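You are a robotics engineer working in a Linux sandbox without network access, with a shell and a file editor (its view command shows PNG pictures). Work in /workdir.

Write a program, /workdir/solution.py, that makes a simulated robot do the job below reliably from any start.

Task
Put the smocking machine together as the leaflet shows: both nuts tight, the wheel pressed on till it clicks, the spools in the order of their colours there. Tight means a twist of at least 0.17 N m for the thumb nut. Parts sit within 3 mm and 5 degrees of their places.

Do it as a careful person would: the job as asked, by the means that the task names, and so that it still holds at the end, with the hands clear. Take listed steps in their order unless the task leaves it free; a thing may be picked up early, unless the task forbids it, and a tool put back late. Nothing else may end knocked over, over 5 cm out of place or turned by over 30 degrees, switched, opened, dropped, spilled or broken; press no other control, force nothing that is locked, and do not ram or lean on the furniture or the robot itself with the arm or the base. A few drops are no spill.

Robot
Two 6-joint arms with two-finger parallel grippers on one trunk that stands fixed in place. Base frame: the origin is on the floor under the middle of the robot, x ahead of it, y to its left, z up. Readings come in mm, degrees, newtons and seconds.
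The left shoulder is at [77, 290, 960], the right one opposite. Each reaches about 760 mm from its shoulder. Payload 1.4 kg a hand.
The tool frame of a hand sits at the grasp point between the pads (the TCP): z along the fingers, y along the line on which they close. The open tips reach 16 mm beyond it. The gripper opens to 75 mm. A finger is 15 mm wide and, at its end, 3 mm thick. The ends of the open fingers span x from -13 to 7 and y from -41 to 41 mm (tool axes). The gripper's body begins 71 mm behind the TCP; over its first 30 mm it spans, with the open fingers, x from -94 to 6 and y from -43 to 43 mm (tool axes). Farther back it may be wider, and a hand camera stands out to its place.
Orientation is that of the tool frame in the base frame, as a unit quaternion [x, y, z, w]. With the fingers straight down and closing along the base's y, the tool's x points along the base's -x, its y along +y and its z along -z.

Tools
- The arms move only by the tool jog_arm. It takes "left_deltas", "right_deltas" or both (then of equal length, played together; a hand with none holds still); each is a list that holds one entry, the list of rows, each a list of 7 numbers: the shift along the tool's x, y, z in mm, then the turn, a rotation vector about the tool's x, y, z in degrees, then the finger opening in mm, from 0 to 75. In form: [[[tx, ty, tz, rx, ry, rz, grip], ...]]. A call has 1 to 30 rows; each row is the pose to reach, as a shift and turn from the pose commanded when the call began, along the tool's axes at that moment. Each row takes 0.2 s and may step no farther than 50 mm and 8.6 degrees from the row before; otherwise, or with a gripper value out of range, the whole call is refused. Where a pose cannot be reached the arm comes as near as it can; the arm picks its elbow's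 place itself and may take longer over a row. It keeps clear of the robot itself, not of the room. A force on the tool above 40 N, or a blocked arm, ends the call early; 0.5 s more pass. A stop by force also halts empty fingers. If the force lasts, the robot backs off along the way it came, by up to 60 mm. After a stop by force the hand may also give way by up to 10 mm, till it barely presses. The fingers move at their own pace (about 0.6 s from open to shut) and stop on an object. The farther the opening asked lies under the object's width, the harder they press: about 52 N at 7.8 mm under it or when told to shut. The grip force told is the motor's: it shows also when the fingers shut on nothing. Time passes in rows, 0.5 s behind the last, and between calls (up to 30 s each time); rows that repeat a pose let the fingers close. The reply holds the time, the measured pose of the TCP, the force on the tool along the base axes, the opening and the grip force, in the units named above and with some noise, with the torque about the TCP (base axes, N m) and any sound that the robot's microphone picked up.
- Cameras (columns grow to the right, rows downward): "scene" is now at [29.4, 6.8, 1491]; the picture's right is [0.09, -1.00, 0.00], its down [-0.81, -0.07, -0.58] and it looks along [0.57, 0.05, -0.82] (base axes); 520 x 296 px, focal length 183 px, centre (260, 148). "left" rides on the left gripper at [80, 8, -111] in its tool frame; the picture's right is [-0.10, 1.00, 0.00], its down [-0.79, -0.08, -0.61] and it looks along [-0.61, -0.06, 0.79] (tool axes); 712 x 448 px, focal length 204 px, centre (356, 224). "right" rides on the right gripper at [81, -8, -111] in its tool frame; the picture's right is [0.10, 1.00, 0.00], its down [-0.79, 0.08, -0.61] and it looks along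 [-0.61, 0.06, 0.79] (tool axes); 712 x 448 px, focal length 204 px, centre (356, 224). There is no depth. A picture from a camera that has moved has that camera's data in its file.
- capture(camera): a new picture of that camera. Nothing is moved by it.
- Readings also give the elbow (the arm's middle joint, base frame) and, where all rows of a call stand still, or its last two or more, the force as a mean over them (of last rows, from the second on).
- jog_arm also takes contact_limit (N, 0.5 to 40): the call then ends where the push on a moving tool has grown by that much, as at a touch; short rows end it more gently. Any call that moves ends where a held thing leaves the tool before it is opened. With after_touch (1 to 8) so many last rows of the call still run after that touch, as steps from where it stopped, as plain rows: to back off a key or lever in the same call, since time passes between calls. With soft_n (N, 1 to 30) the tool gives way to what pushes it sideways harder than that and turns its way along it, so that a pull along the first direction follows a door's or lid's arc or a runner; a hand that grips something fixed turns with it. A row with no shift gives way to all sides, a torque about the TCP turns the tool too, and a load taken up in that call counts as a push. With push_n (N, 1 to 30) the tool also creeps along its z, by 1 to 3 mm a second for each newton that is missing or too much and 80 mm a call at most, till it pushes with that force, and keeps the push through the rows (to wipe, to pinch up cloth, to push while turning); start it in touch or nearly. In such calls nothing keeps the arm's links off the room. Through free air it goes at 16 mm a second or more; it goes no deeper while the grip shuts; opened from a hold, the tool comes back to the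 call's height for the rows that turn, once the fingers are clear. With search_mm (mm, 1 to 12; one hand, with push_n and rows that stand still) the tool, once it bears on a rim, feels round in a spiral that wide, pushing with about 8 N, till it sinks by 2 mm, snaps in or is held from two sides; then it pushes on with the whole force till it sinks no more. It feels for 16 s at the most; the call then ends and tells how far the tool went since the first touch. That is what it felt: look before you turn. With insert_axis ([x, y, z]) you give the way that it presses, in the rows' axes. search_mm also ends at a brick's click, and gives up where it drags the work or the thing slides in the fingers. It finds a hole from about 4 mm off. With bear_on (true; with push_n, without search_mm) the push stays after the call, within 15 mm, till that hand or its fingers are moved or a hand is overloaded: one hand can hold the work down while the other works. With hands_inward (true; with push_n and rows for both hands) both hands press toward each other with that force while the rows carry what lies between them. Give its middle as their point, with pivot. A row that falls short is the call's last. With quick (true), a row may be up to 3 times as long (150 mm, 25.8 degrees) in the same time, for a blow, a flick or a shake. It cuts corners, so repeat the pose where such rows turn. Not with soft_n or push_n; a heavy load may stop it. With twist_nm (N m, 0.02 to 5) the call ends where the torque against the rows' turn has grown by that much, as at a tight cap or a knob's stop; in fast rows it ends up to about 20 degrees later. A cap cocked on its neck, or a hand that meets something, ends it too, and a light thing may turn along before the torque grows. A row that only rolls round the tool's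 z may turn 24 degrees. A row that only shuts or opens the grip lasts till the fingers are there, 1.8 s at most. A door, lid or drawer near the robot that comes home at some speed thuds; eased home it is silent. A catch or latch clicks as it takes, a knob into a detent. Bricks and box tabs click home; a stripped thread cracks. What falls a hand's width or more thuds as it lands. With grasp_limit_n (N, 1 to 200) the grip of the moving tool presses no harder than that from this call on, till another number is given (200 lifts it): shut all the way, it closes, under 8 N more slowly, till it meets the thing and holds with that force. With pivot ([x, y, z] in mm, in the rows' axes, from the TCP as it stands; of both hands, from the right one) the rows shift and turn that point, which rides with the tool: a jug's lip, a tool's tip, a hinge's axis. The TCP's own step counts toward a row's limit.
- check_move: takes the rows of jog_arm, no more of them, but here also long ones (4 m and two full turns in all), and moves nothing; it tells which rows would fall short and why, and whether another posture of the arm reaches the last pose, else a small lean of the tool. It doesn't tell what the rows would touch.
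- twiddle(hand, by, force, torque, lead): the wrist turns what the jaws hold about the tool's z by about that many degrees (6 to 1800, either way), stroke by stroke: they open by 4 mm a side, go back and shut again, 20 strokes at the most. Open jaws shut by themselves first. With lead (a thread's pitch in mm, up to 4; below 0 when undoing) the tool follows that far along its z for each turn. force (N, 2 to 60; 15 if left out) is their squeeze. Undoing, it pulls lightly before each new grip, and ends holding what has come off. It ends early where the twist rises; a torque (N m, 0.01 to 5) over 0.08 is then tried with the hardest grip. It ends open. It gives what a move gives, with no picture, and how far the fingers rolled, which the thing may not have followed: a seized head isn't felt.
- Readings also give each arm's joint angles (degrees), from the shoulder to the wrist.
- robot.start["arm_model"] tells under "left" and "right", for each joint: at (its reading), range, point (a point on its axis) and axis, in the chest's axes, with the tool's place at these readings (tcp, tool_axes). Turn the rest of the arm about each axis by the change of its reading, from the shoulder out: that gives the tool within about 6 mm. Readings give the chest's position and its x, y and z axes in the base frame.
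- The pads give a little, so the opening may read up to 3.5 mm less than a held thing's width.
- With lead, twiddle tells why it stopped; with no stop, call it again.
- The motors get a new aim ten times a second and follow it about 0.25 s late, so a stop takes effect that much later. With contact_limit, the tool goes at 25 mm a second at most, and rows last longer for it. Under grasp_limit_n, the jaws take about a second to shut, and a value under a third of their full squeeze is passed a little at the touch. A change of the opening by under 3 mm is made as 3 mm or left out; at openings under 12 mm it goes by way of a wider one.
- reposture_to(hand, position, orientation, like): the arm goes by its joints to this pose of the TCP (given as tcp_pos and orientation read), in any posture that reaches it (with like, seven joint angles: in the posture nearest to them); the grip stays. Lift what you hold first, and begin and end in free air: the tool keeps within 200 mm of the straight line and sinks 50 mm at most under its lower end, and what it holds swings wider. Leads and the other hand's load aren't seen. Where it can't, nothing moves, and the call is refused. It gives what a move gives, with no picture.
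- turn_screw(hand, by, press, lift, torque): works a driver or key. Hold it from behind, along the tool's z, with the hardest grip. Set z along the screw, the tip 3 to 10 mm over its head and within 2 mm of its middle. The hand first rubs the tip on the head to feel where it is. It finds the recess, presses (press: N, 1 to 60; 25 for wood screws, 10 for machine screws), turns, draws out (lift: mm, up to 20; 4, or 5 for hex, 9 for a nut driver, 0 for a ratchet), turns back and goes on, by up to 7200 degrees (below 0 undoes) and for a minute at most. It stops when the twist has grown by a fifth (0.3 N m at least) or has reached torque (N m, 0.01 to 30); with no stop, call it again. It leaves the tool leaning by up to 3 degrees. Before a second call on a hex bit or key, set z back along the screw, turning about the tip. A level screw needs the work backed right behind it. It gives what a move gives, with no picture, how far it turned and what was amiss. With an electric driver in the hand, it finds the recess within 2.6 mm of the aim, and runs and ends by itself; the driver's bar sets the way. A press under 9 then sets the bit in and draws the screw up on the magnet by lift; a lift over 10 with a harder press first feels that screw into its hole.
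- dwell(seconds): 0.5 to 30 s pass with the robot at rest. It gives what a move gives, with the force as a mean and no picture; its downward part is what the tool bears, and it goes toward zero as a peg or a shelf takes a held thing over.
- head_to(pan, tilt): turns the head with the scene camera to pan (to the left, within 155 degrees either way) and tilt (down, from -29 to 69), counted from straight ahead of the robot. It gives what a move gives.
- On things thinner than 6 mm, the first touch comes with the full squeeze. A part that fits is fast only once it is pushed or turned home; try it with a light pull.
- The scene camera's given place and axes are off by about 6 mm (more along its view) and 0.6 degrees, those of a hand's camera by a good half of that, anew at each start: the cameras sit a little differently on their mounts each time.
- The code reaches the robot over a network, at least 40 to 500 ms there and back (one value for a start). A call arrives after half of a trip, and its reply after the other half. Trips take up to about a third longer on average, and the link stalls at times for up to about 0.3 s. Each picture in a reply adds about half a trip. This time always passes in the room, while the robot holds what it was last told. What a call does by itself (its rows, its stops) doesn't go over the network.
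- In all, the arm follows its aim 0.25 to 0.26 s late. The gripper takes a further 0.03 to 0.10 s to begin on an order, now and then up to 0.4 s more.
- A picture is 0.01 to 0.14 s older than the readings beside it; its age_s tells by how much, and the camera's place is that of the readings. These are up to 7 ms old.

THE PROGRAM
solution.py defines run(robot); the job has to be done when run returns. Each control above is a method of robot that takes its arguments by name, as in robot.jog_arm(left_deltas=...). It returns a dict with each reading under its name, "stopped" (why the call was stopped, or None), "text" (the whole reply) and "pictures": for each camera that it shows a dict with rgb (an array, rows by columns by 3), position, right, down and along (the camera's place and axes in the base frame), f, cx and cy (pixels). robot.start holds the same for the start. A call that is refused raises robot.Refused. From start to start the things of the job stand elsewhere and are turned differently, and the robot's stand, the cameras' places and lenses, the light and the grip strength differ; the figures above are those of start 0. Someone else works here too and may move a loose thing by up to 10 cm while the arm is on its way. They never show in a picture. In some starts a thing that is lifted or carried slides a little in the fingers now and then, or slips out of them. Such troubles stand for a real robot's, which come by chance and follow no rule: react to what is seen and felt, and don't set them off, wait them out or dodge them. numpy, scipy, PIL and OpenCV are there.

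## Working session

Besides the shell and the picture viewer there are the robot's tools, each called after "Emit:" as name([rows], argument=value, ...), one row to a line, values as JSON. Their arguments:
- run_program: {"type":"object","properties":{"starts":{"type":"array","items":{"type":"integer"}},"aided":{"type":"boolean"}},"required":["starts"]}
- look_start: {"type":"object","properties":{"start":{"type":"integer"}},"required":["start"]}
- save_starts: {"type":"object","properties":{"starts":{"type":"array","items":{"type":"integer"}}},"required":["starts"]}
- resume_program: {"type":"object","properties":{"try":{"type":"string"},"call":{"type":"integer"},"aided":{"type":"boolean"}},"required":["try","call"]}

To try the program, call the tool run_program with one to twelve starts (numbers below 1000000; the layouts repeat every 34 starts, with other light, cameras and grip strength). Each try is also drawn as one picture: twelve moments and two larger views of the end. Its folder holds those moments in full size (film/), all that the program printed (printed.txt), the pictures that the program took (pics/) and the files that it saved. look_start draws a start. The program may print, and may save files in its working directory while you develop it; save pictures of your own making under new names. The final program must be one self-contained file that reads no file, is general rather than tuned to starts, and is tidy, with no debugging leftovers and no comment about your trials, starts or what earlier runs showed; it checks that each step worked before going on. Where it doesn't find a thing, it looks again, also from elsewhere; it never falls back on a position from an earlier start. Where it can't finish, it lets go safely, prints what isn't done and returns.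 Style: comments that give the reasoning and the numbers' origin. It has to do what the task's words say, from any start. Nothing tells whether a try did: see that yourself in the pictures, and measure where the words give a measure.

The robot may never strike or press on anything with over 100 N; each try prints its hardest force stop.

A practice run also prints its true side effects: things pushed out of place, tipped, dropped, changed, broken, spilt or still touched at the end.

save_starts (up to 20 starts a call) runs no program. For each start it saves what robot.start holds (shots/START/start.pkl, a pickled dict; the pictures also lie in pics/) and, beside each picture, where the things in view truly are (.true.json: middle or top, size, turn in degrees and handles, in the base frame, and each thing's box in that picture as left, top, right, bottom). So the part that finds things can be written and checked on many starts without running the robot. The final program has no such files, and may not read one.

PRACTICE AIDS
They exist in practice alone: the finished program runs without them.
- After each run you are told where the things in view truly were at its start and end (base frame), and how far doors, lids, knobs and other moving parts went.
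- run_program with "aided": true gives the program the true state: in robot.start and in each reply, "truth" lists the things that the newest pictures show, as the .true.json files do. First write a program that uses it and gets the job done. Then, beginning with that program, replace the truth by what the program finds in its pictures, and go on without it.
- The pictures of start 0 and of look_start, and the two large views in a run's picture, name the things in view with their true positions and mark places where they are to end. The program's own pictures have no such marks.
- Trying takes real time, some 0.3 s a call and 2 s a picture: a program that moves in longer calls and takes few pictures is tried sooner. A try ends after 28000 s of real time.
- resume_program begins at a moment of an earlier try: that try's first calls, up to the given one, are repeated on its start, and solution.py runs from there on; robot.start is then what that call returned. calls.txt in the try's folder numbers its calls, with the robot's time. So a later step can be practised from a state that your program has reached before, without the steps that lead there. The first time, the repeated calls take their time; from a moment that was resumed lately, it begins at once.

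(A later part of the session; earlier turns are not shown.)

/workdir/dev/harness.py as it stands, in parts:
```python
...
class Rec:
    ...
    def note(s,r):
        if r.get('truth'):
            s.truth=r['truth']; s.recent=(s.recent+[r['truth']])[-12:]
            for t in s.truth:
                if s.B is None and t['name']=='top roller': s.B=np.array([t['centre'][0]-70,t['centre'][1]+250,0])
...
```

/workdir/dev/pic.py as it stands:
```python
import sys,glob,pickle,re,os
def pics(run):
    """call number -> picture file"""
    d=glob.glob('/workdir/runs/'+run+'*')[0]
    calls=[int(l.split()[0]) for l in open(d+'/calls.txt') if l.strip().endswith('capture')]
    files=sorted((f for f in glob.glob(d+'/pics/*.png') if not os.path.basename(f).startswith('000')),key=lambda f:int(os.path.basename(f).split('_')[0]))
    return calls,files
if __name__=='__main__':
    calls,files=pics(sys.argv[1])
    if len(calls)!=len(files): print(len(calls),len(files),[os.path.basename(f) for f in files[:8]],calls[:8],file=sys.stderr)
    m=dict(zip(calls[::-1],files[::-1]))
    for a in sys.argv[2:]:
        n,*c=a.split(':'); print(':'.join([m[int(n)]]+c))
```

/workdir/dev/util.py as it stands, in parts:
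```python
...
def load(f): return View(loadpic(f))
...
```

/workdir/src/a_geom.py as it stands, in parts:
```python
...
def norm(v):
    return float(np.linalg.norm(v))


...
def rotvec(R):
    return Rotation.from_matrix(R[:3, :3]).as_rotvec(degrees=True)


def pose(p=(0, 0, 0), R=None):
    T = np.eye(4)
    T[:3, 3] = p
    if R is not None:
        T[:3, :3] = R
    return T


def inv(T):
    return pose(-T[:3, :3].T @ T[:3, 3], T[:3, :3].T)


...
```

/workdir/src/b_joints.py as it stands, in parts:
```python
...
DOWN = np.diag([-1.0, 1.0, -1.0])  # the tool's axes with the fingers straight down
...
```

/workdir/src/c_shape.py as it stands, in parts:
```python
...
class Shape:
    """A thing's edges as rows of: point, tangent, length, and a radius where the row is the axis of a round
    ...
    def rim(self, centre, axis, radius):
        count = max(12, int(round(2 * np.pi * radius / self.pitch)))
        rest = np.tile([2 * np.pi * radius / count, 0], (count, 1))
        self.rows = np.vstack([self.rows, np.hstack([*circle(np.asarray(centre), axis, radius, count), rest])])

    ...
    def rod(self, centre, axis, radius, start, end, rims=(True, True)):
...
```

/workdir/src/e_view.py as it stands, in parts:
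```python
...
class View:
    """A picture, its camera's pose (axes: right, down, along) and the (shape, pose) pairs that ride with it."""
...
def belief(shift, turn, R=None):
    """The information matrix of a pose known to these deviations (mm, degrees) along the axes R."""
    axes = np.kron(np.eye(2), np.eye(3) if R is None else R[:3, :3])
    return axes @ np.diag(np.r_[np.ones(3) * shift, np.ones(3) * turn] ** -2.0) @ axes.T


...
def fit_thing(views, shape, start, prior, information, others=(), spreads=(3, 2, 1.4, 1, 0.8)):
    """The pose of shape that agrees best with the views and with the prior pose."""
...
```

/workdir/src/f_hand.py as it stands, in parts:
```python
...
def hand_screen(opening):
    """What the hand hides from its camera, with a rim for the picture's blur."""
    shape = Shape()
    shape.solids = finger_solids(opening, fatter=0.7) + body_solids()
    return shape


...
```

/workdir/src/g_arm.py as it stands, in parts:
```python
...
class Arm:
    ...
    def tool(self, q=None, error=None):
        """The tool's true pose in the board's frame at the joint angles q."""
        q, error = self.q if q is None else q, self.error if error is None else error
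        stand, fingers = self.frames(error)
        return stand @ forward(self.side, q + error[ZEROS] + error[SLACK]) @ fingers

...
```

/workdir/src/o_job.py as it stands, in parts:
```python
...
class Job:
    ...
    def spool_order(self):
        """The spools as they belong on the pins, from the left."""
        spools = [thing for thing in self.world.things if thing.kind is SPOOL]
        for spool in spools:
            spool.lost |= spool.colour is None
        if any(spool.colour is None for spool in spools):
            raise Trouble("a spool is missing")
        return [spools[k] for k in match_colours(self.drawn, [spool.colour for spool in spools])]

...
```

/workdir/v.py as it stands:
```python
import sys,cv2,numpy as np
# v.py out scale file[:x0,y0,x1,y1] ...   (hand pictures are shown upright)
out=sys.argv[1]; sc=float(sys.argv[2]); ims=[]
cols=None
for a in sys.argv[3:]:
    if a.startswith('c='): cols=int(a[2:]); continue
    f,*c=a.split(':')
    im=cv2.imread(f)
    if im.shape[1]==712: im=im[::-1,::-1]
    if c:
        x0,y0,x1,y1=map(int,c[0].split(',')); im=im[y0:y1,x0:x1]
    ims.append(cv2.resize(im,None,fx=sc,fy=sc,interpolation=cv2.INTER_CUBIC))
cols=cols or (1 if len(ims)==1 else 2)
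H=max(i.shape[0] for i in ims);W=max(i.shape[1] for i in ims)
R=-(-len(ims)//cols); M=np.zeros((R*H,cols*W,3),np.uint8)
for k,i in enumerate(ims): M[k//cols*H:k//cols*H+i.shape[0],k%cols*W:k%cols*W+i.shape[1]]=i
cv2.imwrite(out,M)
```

View /tmp/a.png

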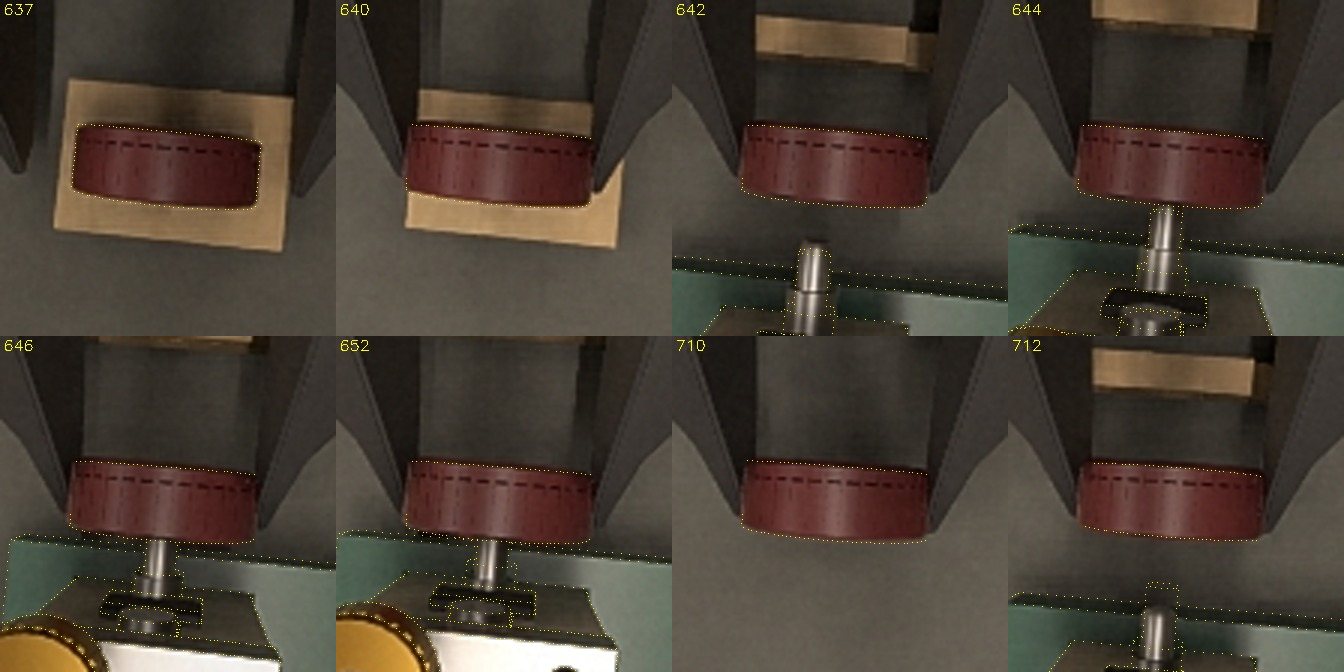

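```bash
cd /workdir; cat src/c_shape.py src/e_view.py; cat src/a_geom.py | sed -n 1,92p
```

```text
from a_geom import *
# ----------------------------------------------------------------------------
# Shapes: the edges that a camera can see, and convex solids that hide them
# ----------------------------------------------------------------------------


class Solid:
    """A convex body, kept as its corners and its faces' planes."""

    def __init__(self, corners):
        self.corners = np.asarray(corners, float)
        self.planes = np.unique(ConvexHull(self.corners).equations.round(6), axis=0)
        self.middle = (self.corners.min(0) + self.corners.max(0)) / 2
        self.radius = np.linalg.norm(self.corners - self.middle, axis=1).max()

    def hides(self, points, eye):
        """Which points lie behind this body, seen from eye. It is thinned so as not to hide its own edges."""
        ray = eye - points
        t = np.clip(((self.middle - points) * ray).sum(1) / (ray * ray).sum(1), 0, 1)
        near = np.flatnonzero(((points + t[:, None] * ray - self.middle) ** 2).sum(1) < self.radius ** 2)
        hidden = np.zeros(len(points), bool)
        if len(near):
            height = points[near] @ self.planes[:, :3].T + self.planes[:, 3] + 0.12
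            rate = ray[near] @ self.planes[:, :3].T
            t = -height / np.where(np.abs(rate) < 1e-9, 1e-9, rate)
            enter = np.where(rate <= -1e-9, t, 0).max(1).clip(0, None)
            hidden[near] = enter < np.where(rate > -1e-9, t, 1).min(1).clip(None, 1)
        return hidden

    def cloud(self, pitch):
        """Points all over the surface, about `pitch` apart."""
        points = []
        for a, b, c in self.corners[ConvexHull(self.corners).simplices]:
            count = int(2 * max(norm(b - a), norm(c - a), norm(c - b)) / pitch) + 1
            u, v = np.array(np.triu_indices(count + 1))[..., None] / count
            points.append(a + v * (b - a) + u * (c - b))
        points = np.vstack([self.corners] + points)
        return points[np.unique(np.floor(points / pitch), axis=0, return_index=True)[1]]


def box_corners(lo, hi):
    return np.array(list(itertools.product(*zip(lo, hi))), float)


def circle(centre, axis, radius, count):
    """Points and tangents of a circle round a coordinate axis."""
    u, v = np.roll(axis, 1), np.roll(axis, 2)
    a = (np.arange(count)[:, None] + 0.5) * 2 * np.pi / count
    return centre + radius * (np.cos(a) * u + np.sin(a) * v), np.cos(a) * v - np.sin(a) * u


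class Shape:
    """A thing's edges as rows of: point, tangent, length, and a radius where the row is the axis of a round
    side, whose outline depends on the eye."""

    def __init__(self, pitch=1.0):
        self.pitch = pitch
        self.rows = np.zeros((0, 8))
        self.solids = []

    def line(self, a, b, radius=0.0):
        a, b = np.asarray(a, float), np.asarray(b, float)
        count = max(2, int(round(norm(b - a) / self.pitch)))
        t = (np.arange(count)[:, None] + 0.5) / count
        rest = np.tile(np.r_[unit(b - a), norm(b - a) / count, radius], (count, 1))
        self.rows = np.vstack([self.rows, np.hstack([a + t * (b - a), rest])])

    def loop(self, corners):
        for a, b in zip(corners, np.roll(corners, 1, axis=0)):
            self.line(a, b)

    def rectangle(self, x0, x1, y0, y1, z):
        self.loop([(x0, y0, z), (x1, y0, z), (x1, y1, z), (x0, y1, z)])

    def rim(self, centre, axis, radius):
        count = max(12, int(round(2 * np.pi * radius / self.pitch)))
        rest = np.tile([2 * np.pi * radius / count, 0], (count, 1))
        self.rows = np.vstack([self.rows, np.hstack([*circle(np.asarray(centre), axis, radius, count), rest])])

    def box(self, lo, hi, edges=True):
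        corners = box_corners(lo, hi)
        self.solids.append(Solid(corners))
        for a, b in itertools.combinations(corners, 2):
            if edges and np.count_nonzero(a - b) == 1:
                self.line(a, b)

    def prism(self, outline, y0, y1):
        """The edges of an outline in x and z, drawn out along y."""
        for y in (y0, y1):
            self.loop([(x, y, z) for x, z in outline])
        for x, z in outline:
            self.line((x, y0, z), (x, y1, z))

    def rod(self, centre, axis, radius, start, end, rims=(True, True)):
        ends = [np.asarray(centre) + axis * start, np.asarray(centre) + axis * end]
        self.solids.append(Solid(np.vstack([circle(e, axis, radius, 16)[0] for e in ends])))
        self.line(*ends, radius)
        self.line(*ends, -radius)
        for e, drawn in zip(ends, rims):
            if drawn:
                self.rim(e, axis, radius)

    def add(self, shape, T):
        rows = shape.rows
        self.rows = np.vstack([self.rows, np.c_[apply(T, rows[:, :3]), rows[:, 3:6] @ T[:3, :3].T, rows[:, 6:]]])
        self.solids += [Solid(apply(T, solid.corners)) for solid in shape.solids]

    def edges(self, eye):
        """Points, tangents and lengths of all edges for an eye in the shape's frame, hidden ones too."""
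        point, tangent, radius = self.rows[:, :3], self.rows[:, 3:6], self.rows[:, 7:]
        out = eye - point
        out -= tangent * (out * tangent).sum(1, keepdims=True)
        sine = np.clip(np.abs(radius) / np.maximum(np.linalg.norm(out, axis=1, keepdims=True), 1e-6), 0, 1)
        out = unit(out)
        point = point + radius * np.sqrt(1 - sine ** 2) * np.cross(tangent, out) + np.abs(radius) * sine * out
        return point, tangent, self.rows[:, 6]

    def hides(self, points, eye):
        hidden = np.zeros(len(points), bool)
        for solid in self.solids:
            hidden |= solid.hides(points, eye)
        return hidden

    def corners(self):
        return np.vstack([s.corners for s in self.solids])

    def cloud(self, pitch):
        return np.vstack([s.cloud(pitch) for s in self.solids])
from d_parts import *
# ----------------------------------------------------------------------------
# Pictures, and fitting shapes to their edges
# ----------------------------------------------------------------------------

DIRECTIONS = 12  # bins of edge direction in the maps for coarse searches


def sample(image, uv):
    uv = uv.astype(np.float32)
    return cv2.remap(image, uv[..., 0], uv[..., 1], cv2.INTER_LINEAR, borderMode=cv2.BORDER_REPLICATE)


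class View:
    """A picture, its camera's pose (axes: right, down, along) and the (shape, pose) pairs that ride with it."""

    def __init__(self, picture):
        self.rgb = np.asarray(picture["rgb"], np.uint8)
        axes = np.array([picture["right"], picture["down"], picture["along"]], float).T
        self.told = pose(picture["position"], Rotation.from_matrix(axes).as_matrix())
        self.T = self.told.copy()
        self.f = float(picture["f"])
        self.centre = np.array([picture["cx"], picture["cy"]]) - 0.5  # pixel indices count from a pixel's middle
        self.size = np.array(self.rgb.shape[1::-1])
        self.riders = []
        # Brightness and two colour differences, the latter weighted up since shading hardly changes them.
        # A lens blurs light, not grey values, so edges are located with the camera's gamma undone. The
        # logarithm makes contrasts count alike in light and shade; the 25 keeps the grain of black areas down.
        rgb = self.rgb.astype(np.float32)
        mix = np.float32([[0.3, 1.2, 0.5], [0.5, -1.2, 0.5], [0.2, 0, -1.0]])
        self.light = cv2.GaussianBlur(110 * (rgb / 110) ** 1.8, (0, 0), 0.6) @ mix
        self.tone = np.log(cv2.GaussianBlur(rgb, (0, 0), 0.6) + 25) @ mix
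        self.maps = {}

    def project(self, points, T=None):
        """Pixels and depths of points in the base frame, for the camera at T."""
        local = apply(inv(self.T if T is None else T), points)
        return self.centre + self.f * local[..., :2] / np.maximum(local[..., 2:], 1e-3), local[..., 2]

    def rays(self, uv):
        uv = (np.asarray(uv, float) - self.centre) / self.f
        return unit(np.concatenate([uv, np.ones_like(uv[..., :1])], -1) @ self.T[:3, :3].T)

    def on_level(self, uv, z):
        ray = self.rays(uv)
        return self.T[:3, 3] + ray * (z - self.T[2, 3]) / np.minimum(ray[..., 2:], -1e-3)

    def inside(self, uv, border=3):
        return ((uv >= border) & (uv <= self.size - 1 - border)).all(-1)

    def hidden(self, points, things):
        """Which points are behind the things, or behind what rides with the camera."""
        hidden = np.zeros(len(points), bool)
        for shape, T in list(things) + [(s, self.T @ T) for s, T in self.riders]:
            rest = np.flatnonzero(~hidden)
            back = inv(T)
            hidden[rest] = shape.hides(apply(back, points[rest]), apply(back, self.T[:3, 3]))
        return hidden

    def edges(self, things, others=()):
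        """The visible edge points of things (base frame), their tangents, and their lengths in pixels."""
        parts = []
        for shape, T in things:
            point, tangent, length = shape.edges(apply(inv(T), self.T[:3, 3]))
            parts.append(np.c_[apply(T, point), tangent @ T[:3, :3].T, length])
        rows = np.vstack(parts)
        uv, depth = self.project(rows[:, :3])
        pixels = np.linalg.norm(self.project(rows[:, :3] + rows[:, 3:6] * rows[:, 6:])[0] - uv, axis=1)
        # About one point for every 1.5 pixels of edge is all that the picture can tell apart.
        keep = (depth > 20) & self.inside(uv) & (np.diff(np.floor(np.cumsum(pixels.clip(0, 1.5)) / 1.5), prepend=0) > 0)
        rows, pixels = rows[keep], pixels[keep].clip(1.5, 4)
        keep = ~self.hidden(rows[:, :3], list(things) + list(others))
        return rows[keep, :3], rows[keep, 3:6], pixels[keep]

    def normals(self, points, tangents):
        uv = self.project(points)[0]
        along = unit(self.project(points + tangents * 0.1)[0] - uv)
        return uv, np.stack([-along[..., 1], along[..., 0]], -1)

    def peaks(self, uv, normal, reach):
        """The picture's steps along each normal: offsets to a fraction of a pixel, and strengths from 0 to 1."""
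        offsets = np.arange(-reach - 1, reach + 1.01, 0.5)
        line = uv[:, None] + normal[:, None] * offsets[:, None]
        along = normal[:, None, ::-1] * [1, -1]
        profile = sum(sample(self.light, line + along * k) for k in (-1, 0, 1)) / 3
        step = np.linalg.norm(profile[:, 2:] - profile[:, :-2], axis=2)
        left, mid, right = step[:, :-2], step[:, 1:-1], step[:, 2:]
        top = (mid > left) & (mid >= right)
        offset = offsets[2:-2] + 0.25 * top * (right - left) / np.maximum(2 * mid - left - right, 1e-6)
        contrast = mid / (profile[:, 2:-2, 0] + 10)
        return offset, top * contrast ** 2 / (contrast ** 2 + 0.09 ** 2)

    def edge_maps(self, blur):
        """For each direction, how near a pixel is to an edge that runs so, less what chance gives there."""
        if blur not in self.maps:
            gx, gy = (cv2.Sobel(self.tone, cv2.CV_32F, *d, scale=1 / 8) for d in ((1, 0), (0, 1)))
            xx, xy, yy = (gx * gx).sum(2), (gx * gy).sum(2), (gy * gy).sum(2)
            across = 0.5 * np.arctan2(2 * xy, xx - yy)
            power = xx + yy
            strength = power / (power + 0.03 ** 2 + 1.5 * cv2.GaussianBlur(power, (0, 0), 2))
            maps = []
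            for k in range(DIRECTIONS):
                m = strength * np.maximum(np.cos(2 * (across - k * np.pi / DIRECTIONS)), 0) ** 3
                m = cv2.GaussianBlur(m.astype(np.float32), (0, 0), blur) * np.sqrt(1 + blur ** 2)
                maps.append(m - 0.7 * cv2.GaussianBlur(m, (0, 0), 3 * blur + 2))
            self.maps[blur] = np.array(maps, np.float32)
        return self.maps[blur]

    def match(self, points, tangents, weights, blur):
        """Coarse scores of many sets of edge points (last two axes: point, xyz) at once."""
        uv, normal = self.normals(points, tangents)
        k = np.round(np.arctan2(normal[..., 1], normal[..., 0]) * DIRECTIONS / np.pi).astype(int) % DIRECTIONS
        at = np.round(uv).clip(0, self.size - 1).astype(int)
        return (self.edge_maps(blur)[k, at[..., 1], at[..., 0]] * self.inside(uv)) @ weights


def edge_equations(view, points, tangents, weights, origin, spread):
    """Normal equations for a small move (mm, and degrees about origin) that lays the points on the picture's
    edges, looked for within about `spread` pixels; and the length of edge that is found already."""
    if len(points) == 0:
        return np.zeros((6, 6)), np.zeros(6), 0.0
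    uv, normal = view.normals(points, tangents)
    offset, strength = view.peaks(uv, normal, np.ceil(2.5 * spread))
    fit = strength * np.exp(-0.5 * (offset / spread) ** 2)
    best = fit.argmax(1)[:, None]
    miss, fit = np.take_along_axis(offset, best, 1)[:, 0], np.take_along_axis(fit, best, 1)[:, 0]
    depth = view.project(points)[1][:, None]
    slope = np.c_[view.f * normal, -(normal * (uv - view.centre)).sum(1)] / depth @ view.T[:3, :3].T
    J = np.c_[slope, np.radians(np.cross(points - origin, slope))]
    # Errors along an edge go together over some 8 pixels, and are about half the spread.
    w = fit * weights / 8 / (0.5 * spread) ** 2
    return J.T @ (J * w[:, None]), J.T @ (w * miss), float(fit @ weights)


def belief(shift, turn, R=None):
    """The information matrix of a pose known to these deviations (mm, degrees) along the axes R."""
    axes = np.kron(np.eye(2), np.eye(3) if R is None else R[:3, :3])
    return axes @ np.diag(np.r_[np.ones(3) * shift, np.ones(3) * turn] ** -2.0) @ axes.T


class Fit:
    """A fitted pose, its information matrix, and how many of the pixels of edge in view were found."""

    def __init__(self, T, information, found, visible):
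        self.T, self.information, self.found, self.visible = T, information, found, visible
        self.share = found / max(visible, 1.0)


def fit_thing(views, shape, start, prior, information, others=(), spreads=(3, 2, 1.4, 1, 0.8)):
    """The pose of shape that agrees best with the views and with the prior pose."""
    T = start
    for spread in spreads:
        seen = [(v, *v.edges([(shape, T)], others)) for v in views]
        back = inv(T)
        for _ in range(3):
            move = T @ back
            H, g, found = information.copy(), information @ gap(prior, T), 0.0
            for view, points, tangents, weights in seen:
                h, b, f = edge_equations(view, apply(move, points), tangents @ move[:3, :3].T, weights, T[:3, 3], spread)
                H, g, found = H + h, g + b, found + f
            T = nudge(T, np.linalg.solve(H, g))
    return Fit(T, H, found, sum(s[3].sum() for s in seen))


def best_fit(fits):
    """The best of several fits of one thing. The first is the likeliest, so another must beat it by a tenth."""
    worth = np.array([fit.found - fit.visible / 3 for fit in fits])
    worth[0] += 0.1 * abs(worth[0])
    return fits[worth.argmax()]


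def fit_camera(sights, start, prior, information, others=(), spreads=(4, 2.5, 1.5, 1, 0.8)):
    """The camera pose that agrees best with the prior pose and with sights: (view, things in it) from one place."""
    T = start
    for spread in spreads:
        for view, _ in sights:
            view.T = T
        seen = [(view, *view.edges(things, others)) for view, things in sights]
        for _ in range(3):
            H, g, found = information.copy(), information @ gap(prior, T), 0.0
            for view, points, tangents, weights in seen:
                view.T = T
                h, b, f = edge_equations(view, points, tangents, weights, T[:3, 3], spread)
                H, g, found = H + h, g - b, found + f
            T = nudge(T, np.linalg.solve(H, g))
    return Fit(T, H, found, sum(s[3].sum() for s in seen))


def distinct(scores, places, apart, count):
    """Indices of the best scores whose places are at least `apart` from each other."""
    scores, chosen = np.array(scores, float), []
    while len(chosen) < count and np.isfinite(scores.max()):
        chosen.append(int(scores.argmax()))
        scores[np.linalg.norm(places - places[chosen[-1]], axis=1) < apart] = -np.inf
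    return chosen


def locate_camera(view, things, prior, information, others=()):
    """Like fit_camera, for a prior of any width: turning the camera makes up for most of any error of its pose,
    so turns are tried first, out to three deviations."""
    view.T = prior
    points, tangents, weights = view.edges(things, others)
    if len(points) == 0:
        return Fit(prior, information, 0.0, 0.0)
    eye = prior[:3, 3]
    variance = np.diag(np.linalg.inv(information))
    doubt = np.sqrt(variance[3:].max() + variance[:3].max() * np.degrees(1 / np.median(np.linalg.norm(points - eye, axis=1))) ** 2)
    if doubt < 0.6:
        return fit_camera([(view, things)], prior, prior, information, others, (3, 2, 1.4, 1, 0.8))
    steps = np.arange(-12, 13.0)
    turns = np.array([w for w in itertools.product(steps, repeat=3) if norm(w) <= min(3 * doubt, 12)])
    some = slice(None, None, len(points) // 300 + 1)
    batches = np.array_split(Rotation.from_rotvec(turns, degrees=True).as_matrix(), len(turns) // 200 + 1)
    scores = np.concatenate([view.match((points[some] - eye) @ R + eye, tangents[some] @ R, weights[some], 3) for R in batches])
    fits = [fit_camera([(view, things)], nudge(prior, np.r_[0, 0, 0, turns[k]]), prior, information, others, (7, 5, 3, 2, 1.4, 1, 0.8))
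            for k in distinct(scores, turns, 2.5, 4)]
    return max(fits, key=lambda fit: fit.found)
import itertools

import cv2
import numpy as np
from scipy.spatial import ConvexHull
from scipy.spatial.transform import Rotation

# ----------------------------------------------------------------------------
# Poses: 4 x 4 matrices, millimetres and degrees
# ----------------------------------------------------------------------------

X, Y, Z = np.eye(3)


def unit(v):
    v = np.asarray(v, float)
    return v / np.maximum(np.linalg.norm(v, axis=-1, keepdims=True), 1e-12)


def norm(v):
    return float(np.linalg.norm(v))


def wrap(angle, period=360.0):
    return (angle + period / 2) % period - period / 2


def rot(axis, degrees=1.0):
    """Rotation matrix of the rotation vector axis * degrees."""
    return cv2.Rodrigues(np.radians(np.asarray(axis, float) * degrees))[0]


def rotvec(R):
    return Rotation.from_matrix(R[:3, :3]).as_rotvec(degrees=True)


def pose(p=(0, 0, 0), R=None):
    T = np.eye(4)
    T[:3, 3] = p
    if R is not None:
        T[:3, :3] = R
    return T


def inv(T):
    return pose(-T[:3, :3].T @ T[:3, 3], T[:3, :3].T)


def apply(T, points):
    """The points moved by the pose T; an array of poses gives a set of points for each."""
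    if T.ndim > 2:
        return np.asarray(points, float) @ T[..., :3, :3].swapaxes(-1, -2) + T[..., None, :3, 3]
    return np.asarray(points, float) @ T[:3, :3].T + T[:3, 3]


def nudge(T, step):
    """T shifted by step[:3] and turned about its own origin by step[3:], both in the outer axes."""
    return pose(T[:3, 3] + step[:3], rot(step[3:]) @ T[:3, :3])


def gap(T, ref):
    """The step that nudges ref to T."""
    return np.r_[T[:3, 3] - ref[:3, 3], rotvec(T[:3, :3] @ ref[:3, :3].T)]


def shifted(T, by):
    return pose(by) @ T


def turned(T, about, R):
    """T turned by R round the point `about`."""
    return pose(about + R @ (T[:3, 3] - about), R @ T[:3, :3])


def heading(v):
    return float(np.degrees(np.arctan2(v[1], v[0])))


def angle_between(a, b):
    return float(np.degrees(np.arccos(np.clip(unit(a) @ unit(b), -1, 1))))


def swing(a, b):
    """The smallest rotation that takes direction a to direction b."""
    axis = np.cross(unit(a), unit(b))
    if norm(axis) < 1e-9:
        axis = np.cross(a, X if abs(unit(a)[0]) < 0.9 else Y)
    return rot(unit(axis), angle_between(a, b))


def trace(*words):  # DEV
    with open("trace.txt", "a") as f: print(*[np.array2string(w, precision=2, suppress_small=True, max_line_width=200) if isinstance(w, np.ndarray) else w for w in words], file=f)  # DEV
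```

```bash
cd /workdir; export OMP_NUM_THREADS=1; cat > dev/notes.py <<'E'
import sys,pickle,glob,re,os,json
sys.path.insert(0,'/workdir/src'); sys.path.insert(0,'/workdir/dev')
os.chdir('/tmp')
from o_job import *
from pic import pics
from PIL import Image
NAMES={'cheek':'slotted cheek','spool':'gathering spool'}
class Run:
    def __init__(s,run):
        s.d=glob.glob('/workdir/runs/'+run)[0]; s.log,s.notes=pickle.load(open(s.d+'/log.pkl','rb')); s.by={n:(nm,k,r) for n,nm,k,r in s.log}
        calls,files=pics(run); s.files=dict(zip(calls[::-1],files[::-1]))
    def view(s,n,note=None):
        nm,k,r=s.by[n]; p=dict(r['pictures'][k['camera']]); p['rgb']=np.array(Image.open(s.files[n]).convert('RGB')); v=View(p)
        if note: v.T=note['T']; v.riders=[(hand_screen(note['width']),inv(note['mount']))]
        return v
    def truth(s,note,name=None):
        name=name or note['kind']; L=[t for t in s.by[note['n']][2].get('truth') or [] if t['name']==NAMES.get(name,name)]
        p=(note['T']@inv(note['mount'])@note['gripped'])[:3,3]
        return min((np.array(t['centre'])-note['B'] for t in L),key=lambda c:norm(c-p)) if L else None
E
cat > /tmp/w1.py <<'E'
import sys; sys.path.insert(0,'/workdir/dev')
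from notes import *
def ws(r,a,b):
    s=Shape(); s.rod(0*Z,Z,r,a,b); s.rim(-7.9*Z,Z,4.2); return s
for st in (136,138,139,144,149,155,157):
    R=Run('031_start%d'%st); N=[n for n in R.notes if n['kind']=='hand wheel']
    for n in N[:2]:
        v=R.view(n['n'],n); tool=n['T']@inv(n['mount']); T=tool@n['gripped']; c=R.truth(n)
        T2=T.copy(); T2[2,3]=c[2]
        out=[]
        for h in (7.6,7.4,7.2,7.0,6.8):
            f=fit_thing([v],ws(21.9,-h,h),T2,T2,belief((1,1,.1),1),[],(1.5,1,.8)); out.append('%.2f'%f.share)
        print(st,n['n'],(c-T[:3,3]).round(1),out,'tilt',rotvec(inv(pose(R=DOWN))@tool).round(0), (T[:3,3]-n['T'][:3,3]).round(0))
E
python /tmp/w1.py
```

```text
136 686 [ 0.1 -0.8 -0.4] ['0.71', '0.82', '0.89', '0.88', '0.80'] tilt [-27.  26.  87.] [   6.    6. -152.]
136 688 [ 0.  -0.4  0.2] ['0.73', '0.83', '0.89', '0.88', '0.81'] tilt [-26.  26.  87.] [   5.    5. -152.]
138 1007 [ 0.2 -0.3  1.1] ['0.76', '0.82', '0.88', '0.85', '0.76'] tilt [-31.  31.  86.] [   8.   18. -148.]
138 1009 [ 0.3 -0.9  0.7] ['0.66', '0.78', '0.88', '0.90', '0.85'] tilt [-38.  24.  83.] [  30.   20. -144.]
139 640 [-0.1 -0.4  1.5] ['0.76', '0.85', '0.93', '0.89', '0.73'] tilt [-26.  29.  86.] [   4.    5. -147.]
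139 642 [ 0.4 -1.   1.1] ['0.66', '0.80', '0.86', '0.85', '0.74'] tilt [-27.  29.  87.] [   5.    6. -147.]
144 509 [ 0.4 -0.4  1.1] ['0.71', '0.80', '0.84', '0.85', '0.78'] tilt [-30.  31.  86.] [   5.   17. -141.]
144 511 [-0.  -0.5  1.2] ['0.64', '0.74', '0.85', '0.87', '0.81'] tilt [-31.  31.  86.] [   4.   19. -141.]
149 578 [ 0.  -0.5  0.9] ['0.72', '0.84', '0.92', '0.89', '0.72'] tilt [-27.  27.  87.] [   5.    4. -138.]
149 580 [ 0.2 -0.6  0.6] ['0.68', '0.72', '0.84', '0.86', '0.79'] tilt [-27.  27.  87.] [   4.    5. -138.]
155 525 [ 0.3 -1.1 -0.5] ['0.69', '0.74', '0.79', '0.78', '0.73'] tilt [-23.  24.  88.] [   8.   -9. -150.]
155 527 [ 0.2 -2.   0.1] ['0.57', '0.63', '0.67', '0.68', '0.65'] tilt [-23.  23.  87.] [   9.  -12. -150.]
157 778 [0.8 0.1 1.5] ['0.72', '0.72', '0.69', '0.67', '0.67'] tilt [-11.  12.  89.] [   8.  -47. -134.]
157 780 [0.5 0.1 1.3] ['0.73', '0.74', '0.72', '0.72', '0.65'] tilt [-19.   4.  88.] [  30.  -47. -131.]
```

```bash
cd /workdir; for s in 136 138 139 144 149 155 157; do echo "## $s"; grep -E "JUDGE" runs/031_start$s/trace.txt | sed 's/JUDGE //; s/yaw/y/; s/tilt/t/; s/ from the left//' | tr -s ' ' | tr '\n' ';' | cut -c1-900; echo; grep "roller off" runs/031_start$s/trace.txt | awk '{printf "%.1f ",$3}'; echo; done; awk '/===== hand wheel/{f=1} f' runs/031_start157/trace.txt | grep -vE "^look|miss" | cut -c1-200 | head -42
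```

```text
## 136

-1.5 0.5 -0.9 6.2 4.7 2.5 1.7 
## 138

-0.8 -1.4 -0.5 
## 139

-1.5 0.5 -1.7 -1.3 -1.0 
## 144

-1.2 -0.4 -0.8 
## 149

-0.5 -0.2 
## 155

-0.5 0.9 
## 157

-0.8 0.3 4.3 3.9 4.4 3.2 
===== hand wheel [-123.16 -319.96  772.42] right 3.6 to [  24.87 -109.41  786.96] call 764
sight hand wheel 0.79 147 [-0.07 -0.01 -0.   -0.17 -0.    0.22] #767 T(0.2 -0.0 0.6)
sight hand wheel 0.77 148 [-0.26  0.08 -0.01 -0.29 -0.    0.21] #771 T(0.5 -0.1 0.6)
sight hand wheel 0.71 169 [ 0.05 -0.08 -0.01 -0.16 -0.    0.14] #775 T(0.4 -0.0 0.6)
  width 42.9 44.0 [-1.03  0.54  0.16]
  hold 0.73 176 alt 0.73 176 [ 0.1 -0.4 -0.4  0.7  0.  -0.1] [ 0.1 -0.3 -0.   0.3  0.  -0.1] 42.9 [ 4.5 -3.2 -2.8] #778 T(0.8 0.4 1.5)
  base 0.61 1165 [ 0.61 -1.16  0.06] [ 1.24 -0.2  -0.33]
  hold 0.75 181 [ 0.1 -0.2  0.   0.5  0.  -0. ] 42.9 [-1.3  0.3  2.8] #780 T(0.5 0.3 1.3)
  base 0.64 1283 [-0.07 -0.17  0.01] [ 1.17 -0.37 -0.31]
  hold 0.74 169 alt 0.78 177 [ 0.4 -0.8 -1.7  1.2  0.   0.1] [ 0.1 -0.2 -0.1  0.4  0.  -0.1] 42.9 [ 8.9 -1.2 -2.1] #782 T(-0.5 0.5 1.8)
  base 0.64 1247 [-0.26  0.11  0.04] [ 0.98 -0.09 -0.29]
  hold 0.67 109 [ 0.1 -0.3 -0.1  0.6  0.   0. ] 42.9 [ 7.  -2.4 -2.6] #784 T(-0.3 0.1 2.3)
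  rim 10 [0. 0. 0.] 2.5 [ 7.  -2.4 -2.6] [-0.45  0.05 -0.91]
  base 0.66 1296 [-0.4   0.25  0.15] [ 0.84  0.05 -0.18]
  hold 0.64 98 [ 0.1 -0.5 -0.2  0.7  0.   0.1] 42.9 [-0.3 -3.5 -2.3] #786 T(-0.2 0.7 1.9)
  seat 2.2 [-0.3 -3.5 -2.3]
backing [(-70, 60, 260, np.float64(26.279852160416667), np.float64(33.893077510541616), np.float64(0.8121742483898235))]
  base 0.64 1631 [-0.45 -0.46  0.17] [ 0.78 -0.66 -0.16]
  base 0.71 1881 [-0.17  0.66  0.11] [ 0.61  0.   -0.05]
  press 3 [-2.83 -0.44 -1.64] [ 3.76  0.89 -3.23] [-1.67 -1.91 -0.57 -0.71  0.06 -0.57] [ 0.2   0.27 -0.17 -0.03 -0.01  0.03] 
  press 7 [-6.19 -3.31 -1.96] [-11.75   7.51   3.57] [ 5.51 -4.16  9.61 -1.21 -0.71 -0.57] [ 0.19  2.55 -0.89  0.73  0.07  0.21] 
  press 11 [-11.63  -6.62  -3.16] [7.8  6.66 0.94] [ 4.36 -4.36  8.73 -2.53 -0.75 -0.45] [ 0.3   3.41 -0.95  1.15  0.02  0.36] 
  press 15 [ -6.63 -10.57  -3.75] [1.87 9.72 3.42] [ 4.83 -5.91 10.61 -2.68 -0.94 -0.54] [-0.22  5.59  0.19  1.95 -0.1   0.54] 
  press 19 [-10.37 -13.31  -3.83] [-2.03 14.77  3.83] [ 4.4  -6.77 10.65 -2.97 -0.94 -0.6 ] [ 0.12  6.36 -0.19  2.22 -0.04  0.71] 
!! call 797 snap None
  press 23 [  7.71 -20.17  -3.14] [-0.81 17.27  3.02] [ 3.8  -7.5  10.89 -3.1  -0.61 -0.64] [-0.71  7.65 -0.73  2.86 -0.39  0.86] snap
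  base 0.66 1311 [ 0.46  0.35 -0.15] [ 1.07  0.36 -0.2 ]
  hold 0.72 83 [ 0.1  0.4 -0.3 -0.1  0.  -0. ] 42.9 [-1.7 -1.7  1.3] #800 T(-0.3 -0.4 1.7)
  roller off 4.327941973123771
  base 0.64 1272 [-0.05 -0.42 -0.1 ] [ 1.03 -0.06 -0.3 ]
  hold 0.71 89 [ 0.1  0.2 -0.4  0.2  0.  -0. ] 42.9 [6.8 0.6 0. ] #802 T(-0.4 -0.9 1.7)
  roller off 3.857054121324964
  base 0.59 1174 [ 0.07 -1.7   0.04] [ 1.14 -1.35 -0.17]
  hold 0.69 80 [ 0.1  0.5 -0.3 -0.2  0.  -0.1] 42.9 [-10.8   5.7   0.7] #804 T(0.4 -0.8 1.7)
  roller off 4.429437416079324
  base 0.59 1157 [-0.22  0.21  0.05] [ 0.92 -1.14 -0.11]
  hold 0.78 103 [ 0.1  0.3 -0.5  0.1  0.   0. ] 42.9 [-1.3  3.9  0. ] #806 T(0.2 -0.6 1.8)
  roller off 3.1967477624313574
  base 0.62 1223 [-0.19  1.08  0.15] [ 0.95 -0.27 -0.02]
sits hand wheel 0.80 160 [ 0.06  2.07 -1.14  2.11 -0.    0.88] [0.8  0.72 0.59] [  25.9  -110.49  786.96]
DONE hand wheel 810 2160.1
colours [0.6  2.62 3.24]
```

```bash
cd /workdir; cat > dev/fin.py <<'E'
import sys,pickle,glob,numpy as np
# last true place of every machine part, from the log of an aided run
for run in sys.argv[1:]:
    d=glob.glob('/workdir/runs/'+run+'*')[0]; log,notes=pickle.load(open(d+'/log.pkl','rb')); B=notes[0]['B']
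    last={}
    for n,nm,k,r in log:
        for t in r.get('truth') or []:
            c=np.array(t['centre'])-B; key=t['name']+('' if t['name'] in('drive roller','top roller','hand wheel') or 'base' in t['name'] else str(int(np.sign(c[1]))) if 'spool' not in t['name'] else str(int(round(c[1]/40))))
            if abs(c[0])<75 and abs(c[1])<125: last[key]=(n,c,t['yaw'],t['tilt'])
    print(run,'; '.join('%s %s y%d t%d'%(k,v[1].astype(int).tolist(),v[2],v[3]) for k,v in sorted(last.items())))
E
python dev/fin.py 031_start136 031_start157 031_start139 031_start149 031_start138; tail -3 runs/031_start157/trace.txt; ls runs/031_start157 | grep -v dbg; cat runs/031_start157/printed.txt | tail -5
```

```text
031_start136 bearing block-1 [27, -86, 800] y90 t0; bearing block1 [27, 85, 800] y90 t1; drive roller [27, -10, 787] y0 t90; gathering spool-1 [-46, -40, 780] y29 t0; gathering spool-2 [-44, -80, 780] y43 t0; gathering spool0 [-46, 2, 804] y96 t9; gathering spool1 [-44, 41, 780] y-19 t0; gathering spool2 [-45, 79, 780] y-65 t0; hand wheel [27, -110, 787] y180 t90; slotted cheek-1 [27, -85, 795] y-90 t0; slotted cheek1 [27, 85, 795] y-90 t0; thumb nut-1 [43, -85, 836] y-150 t0; thumb nut1 [44, 85, 836] y-45 t0; top roller [27, -3, 813] y0 t90; top strap-1 [28, -85, 824] y-90 t0; top strap1 [28, 84, 824] y90 t0
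031_start157 bearing block-1 [26, -85, 800] y90 t1; bearing block1 [25, 85, 800] y90 t1; drive roller [25, -8, 787] y180 t90; gathering spool-1 [-45, -40, 780] y173 t0; gathering spool-2 [-47, -79, 780] y-20 t0; gathering spool0 [-46, 1, 780] y142 t0; gathering spool1 [-46, 40, 780] y84 t0; gathering spool2 [-47, 81, 780] y76 t0; hand wheel [26, -109, 787] y0 t90; slotted cheek-1 [26, -85, 795] y-90 t0; slotted cheek1 [26, 86, 795] y-90 t0; smocking machine base [1, 0, 768] y-90 t0; smocking parts board0 [-30, 0, 753] y-90 t0; thumb nut-1 [42, -85, 836] y121 t0; thumb nut1 [42, 85, 836] y-168 t0; top roller [26, -1, 813] y0 t90; top strap-1 [26, -85, 824] y90 t0; top strap1 [26, 85, 824] y-90 t0
031_start139 bearing block-1 [25, -84, 800] y90 t1; bearing block1 [26, 85, 800] y-90 t1; drive roller [26, -8, 787] y0 t90; gathering spool-1 [-47, -39, 780] y128 t0; gathering spool-2 [-46, -79, 780] y-114 t0; gathering spool0 [-47, 1, 780] y-159 t0; gathering spool1 [-46, 42, 780] y112 t0; gathering spool2 [-47, 80, 780] y94 t0; hand wheel [25, -106, 806] y-111 t55; slotted cheek-1 [26, -84, 795] y-90 t0; slotted cheek1 [26, 86, 795] y-90 t0; thumb nut-1 [42, -84, 836] y-57 t0; thumb nut1 [42, 86, 836] y-164 t0; top roller [25, -1, 813] y0 t90; top strap-1 [26, -84, 824] y90 t0; top strap1 [26, 85, 824] y-90 t0
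031_start149 bearing block-1 [25, -84, 800] y-90 t1; bearing block1 [25, 86, 800] y90 t1; drive roller [25, -6, 787] y180 t90; gathering spool-1 [-47, -39, 780] y-18 t0; gathering spool-2 [-47, -78, 780] y42 t0; gathering spool0 [-47, 2, 780] y3 t0; gathering spool1 [-46, 40, 780] y88 t0; gathering spool2 [-45, 81, 780] y-172 t0; gathering spool3 [22, 104, 882] y79 t2; hand wheel [28, -108, 807] y-112 t57; slotted cheek-1 [25, -84, 795] y-90 t0; slotted cheek1 [25, 86, 795] y-90 t0; thumb nut-1 [42, -84, 836] y57 t0; thumb nut1 [42, 86, 836] y127 t0; top roller [26, 3, 813] y180 t90; top strap-1 [25, -85, 824] y90 t0; top strap1 [26, 86, 824] y90 t0
031_start138 bearing block-1 [26, -85, 800] y90 t1; bearing block1 [25, 87, 800] y90 t1; drive roller [26, -5, 787] y0 t90; gathering spool-1 [-46, -38, 780] y115 t0; gathering spool-2 [-46, -78, 780] y-160 t0; gathering spool0 [-47, 2, 780] y-116 t0; gathering spool1 [-47, 42, 780] y-69 t0; gathering spool2 [-46, 81, 780] y-23 t0; gathering spool3 [-60, 111, 859] y-94 t5; hand wheel [23, -108, 811] y-92 t72; slotted cheek-1 [26, -84, 795] y-90 t0; slotted cheek1 [25, 87, 795] y-90 t0; thumb nut-1 [42, -84, 836] y-119 t0; thumb nut1 [42, 87, 836] y-95 t180; top roller [26, -2, 813] y-180 t90; top strap-1 [26, -84, 824] y90 t0; top strap1 [26, 87, 824] y-90 t0
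sits spool 0.84 730 [-0.94  0.52  0.7   0.18 -0.36 -0.  ] [0.84 0.84 0.84] [-46.17 -79.33 779.96]
colours [0.26 2.15 4.15]
END clock 2582 calls 976 real 3961 cpu 371
calls.txt
film
film.png
log.pkl
pics
printed.txt
solution.py
trace.txt
right bearing block: the bearing block does not go in
right thumb nut: stopped in row 21 (right hand): the held thing left the tool; the commanded pose is now the measured one
right thumb nut: stopped in row 22 (right hand): the held thing left the tool; the commanded pose is now the measured one
the machine is put together
clock 2582 calls 976 real 3961 cpu 371
```

```bash
cd /workdir; for s in 136 138 144 155; do echo "## $s"; grep -E "backing|  press" runs/031_start$s/trace.txt | cut -c1-170 | head -8; done; python v.py /tmp/a.png 1.6 $(python dev/pic.py 031_start157 788:150,100,560,448 790:150,100,560,448) c=2
```

```text
## 136
backing [(-80, 65, 260, np.float64(34.453194440298525), np.float64(42.010185909869506), np.float64(0.782372673255771))]
  press 3 [-1.19 -0.47 -1.  ] [1.15 0.46 1.58] [ 1.16 -0.18  1.64 -0.65 -0.55 -0.29] [ 0.45  0.48 -0.08 -0.05 -0.05  0.07] 
  press 7 [-9.37 -0.89 -2.29] [-4.41  4.02  2.48] [ 3.45 -3.32  4.27 -0.8  -0.61 -0.38] [ 0.98  3.2   0.91  0.68 -0.25  0.18] 
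  press 11 [ 2.33 -6.62 -1.84] [-1.4   6.53  1.99] [-0.52 -3.36  0.85 -0.62  0.75 -0.26] [ 0.43  4.67 -0.13  0.81 -0.14  0.31] 
  press 15 [-5.68 -8.93 -3.53] [-4.98 10.41  1.5 ] [ 1.63 -4.08  3.49 -0.81  0.26 -0.31] [ 0.62  5.17  0.1   0.88 -0.15  0.29] 
  press 19 [ -2.22 -11.49  -3.06] [ 3.71 11.14  0.54] [-1.85 -3.98  4.53 -1.38  1.05 -0.96] [ 1.16  5.53  0.62  0.99 -0.13  0.35] 
  press 23 [  2.23 -13.9   -4.92] [-8.51 15.35  4.08] [-2.77 -9.46 13.14 -3.08  1.14 -2.65] [ 0.84  7.05  1.55  1.7  -0.23  0.31] snap
## 138
backing [(-70, 65, 260, np.float64(30.482850406353137), np.float64(43.816699405486816), np.float64(1.0220065001681278))]
  press 3 [-4.19 -3.03  1.73] [ 6.28  3.34 -2.98] [-3.44  0.96 -2.55 -0.24  0.4   0.  ] [ 1.61 -0.02  1.98 -0.09 -0.13 -0.  ] 
  press 7 [-5.18 -7.21 -0.73] [-1.8   5.81  0.55] [ 2.95  0.76  4.9  -0.31 -0.65 -0.03] [-0.07  0.03  1.5   0.1  -0.   -0.02] 
  press 11 [  7.8  -11.49  -0.23] [2.22 9.41 0.11] [-3.99  0.02 -2.24 -0.37  0.67 -0.16] [-0.56  0.62  1.12  0.4   0.25 -0.08] 
  press 15 [  8.47 -14.05  -1.45] [-9.08 12.09  3.16] [ 5.05 -0.53  7.16 -0.6  -0.88 -0.3 ] [-0.03  0.65  1.86  0.49  0.46 -0.07] 
  press 19 [  7.85 -18.59  -0.3 ] [ 5.16 17.45 -2.12] [-7.33 -1.33 -3.55 -0.84  1.24 -0.6 ] [-0.81  1.08  1.38  0.9   0.42 -0.  ] 
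  press 23 [  1.86 -19.91  -1.6 ] [-8.7  14.61  3.44] [-1.72 -7.87 13.49 -3.    0.17 -2.61] [-0.85  4.58  5.25  2.06  0.19  0.42] 
  press 27 [  5.97 -24.68  -0.76] [-0.16 19.92  6.9 ] [-4.31 -8.73 11.96 -4.55 -0.37 -3.24] [-1.12  4.79  5.95  2.37  0.19  0.36] 
## 144
backing [(-90, 50, 180, np.float64(30.28402292327246), 0, 0.7780846263787582)]
  press 3 [ 2.17 -2.62 -1.83] [-1.34  4.66 -0.53] [-1.12  1.32 -2.    0.27 -0.59 -0.29] [ 0.23  0.14  0.49 -0.01  0.03  0.02] 
  press 7 [ 6.71 -5.81 -1.81] [ 4.02  8.48 -3.35] [ 1.13  0.8   0.24  0.19 -0.37  0.11] [-0.85 -0.17  0.49  0.31  0.03 -0.1 ] 
  press 11 [ 3.73 -9.53 -1.49] [ 4.83 11.17 -2.52] [ 0.79  0.12 -0.54  0.   -0.57  0.14] [-1.16 -0.14  1.54  0.17  0.6  -0.09] 
  press 15 [  4.38 -12.51  -1.42] [-3.08 12.26  0.86] [ 4.26 -0.77  3.63 -0.36 -0.81  0.12] [-1.34 -0.26  1.83  0.22  0.64 -0.11] 
  press 19 [ -3.84 -16.48  -1.95] [ 1.76 16.64  0.2 ] [ 0.32 -1.12  0.11 -0.68 -0.55  0.19] [-1.34 -0.03  2.14  0.34  0.89 -0.18] 
  press 23 [  3.7  -19.33  -1.32] [-1.81 19.77 -0.33] [ 4.26 -2.94  5.4  -1.64 -1.07  0.38] [-1.31  1.76  4.39  1.32  0.98 -0.11] 
  press 27 [ -1.95 -18.97   0.54] [ 2.14 18.3   1.58] [ 3.9  -9.03 14.86 -5.59 -1.39  0.3 ] [-4.54 17.67 27.81  9.25  1.73  1.51] 
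## 155
backing [(-90, 50, 240, np.float64(31.58057912295503), 0, 0.5475571492185515)]
  press 3 [-0.13 -3.47  1.58] [ 6.16  0.08 -1.48] [-1.53  2.43 -0.72 -0.2   0.3   0.03] [ 0.51  0.05  0.35 -0.   -0.04  0.02] 
  press 7 [-8.54 -4.97  1.99] [-8.82  8.82  0.95] [ 0.88  0.96  3.68 -0.2   0.45  0.03] [ 0.55 -0.02 -0.09 -0.01  0.05  0.11] 
  press 11 [  4.51 -14.57   0.71] [3.42 9.78 1.85] [ 0.43  0.62  3.31 -0.2   0.74  0.08] [-0.25  0.8   0.44  0.61 -0.38 -0.09] 
  press 15 [ -9.45 -11.93  -2.3 ] [-6.63 14.71  2.82] [ 0.43  0.56  2.49 -0.2   1.19  0.07] [ 0.9   0.28  0.51  0.57 -0.42  0.26] 
  press 19 [  0.77 -20.01   0.83] [-1.58 15.77  1.22] [-0.42  0.7   2.15 -0.2   1.57  0.24] [ 0.1   0.94  0.32  0.87 -0.46  0.22] 
  press 23 [ -6.01 -21.5   -0.98] [ 6.49 17.09 -0.89] [-3.16  0.17  1.98 -0.32  2.32  0.32] [ 0.13  2.08  0.55  1.03 -0.64  0.35] 
  press 27 [ -8.04 -22.89  -0.62] [ 7.3  18.56 -0.7 ] [-2.95  0.24  2.63  0.01  3.05  0.35] [ 0.8   2.58  0.99  1.83 -0.88  0.83] 
```

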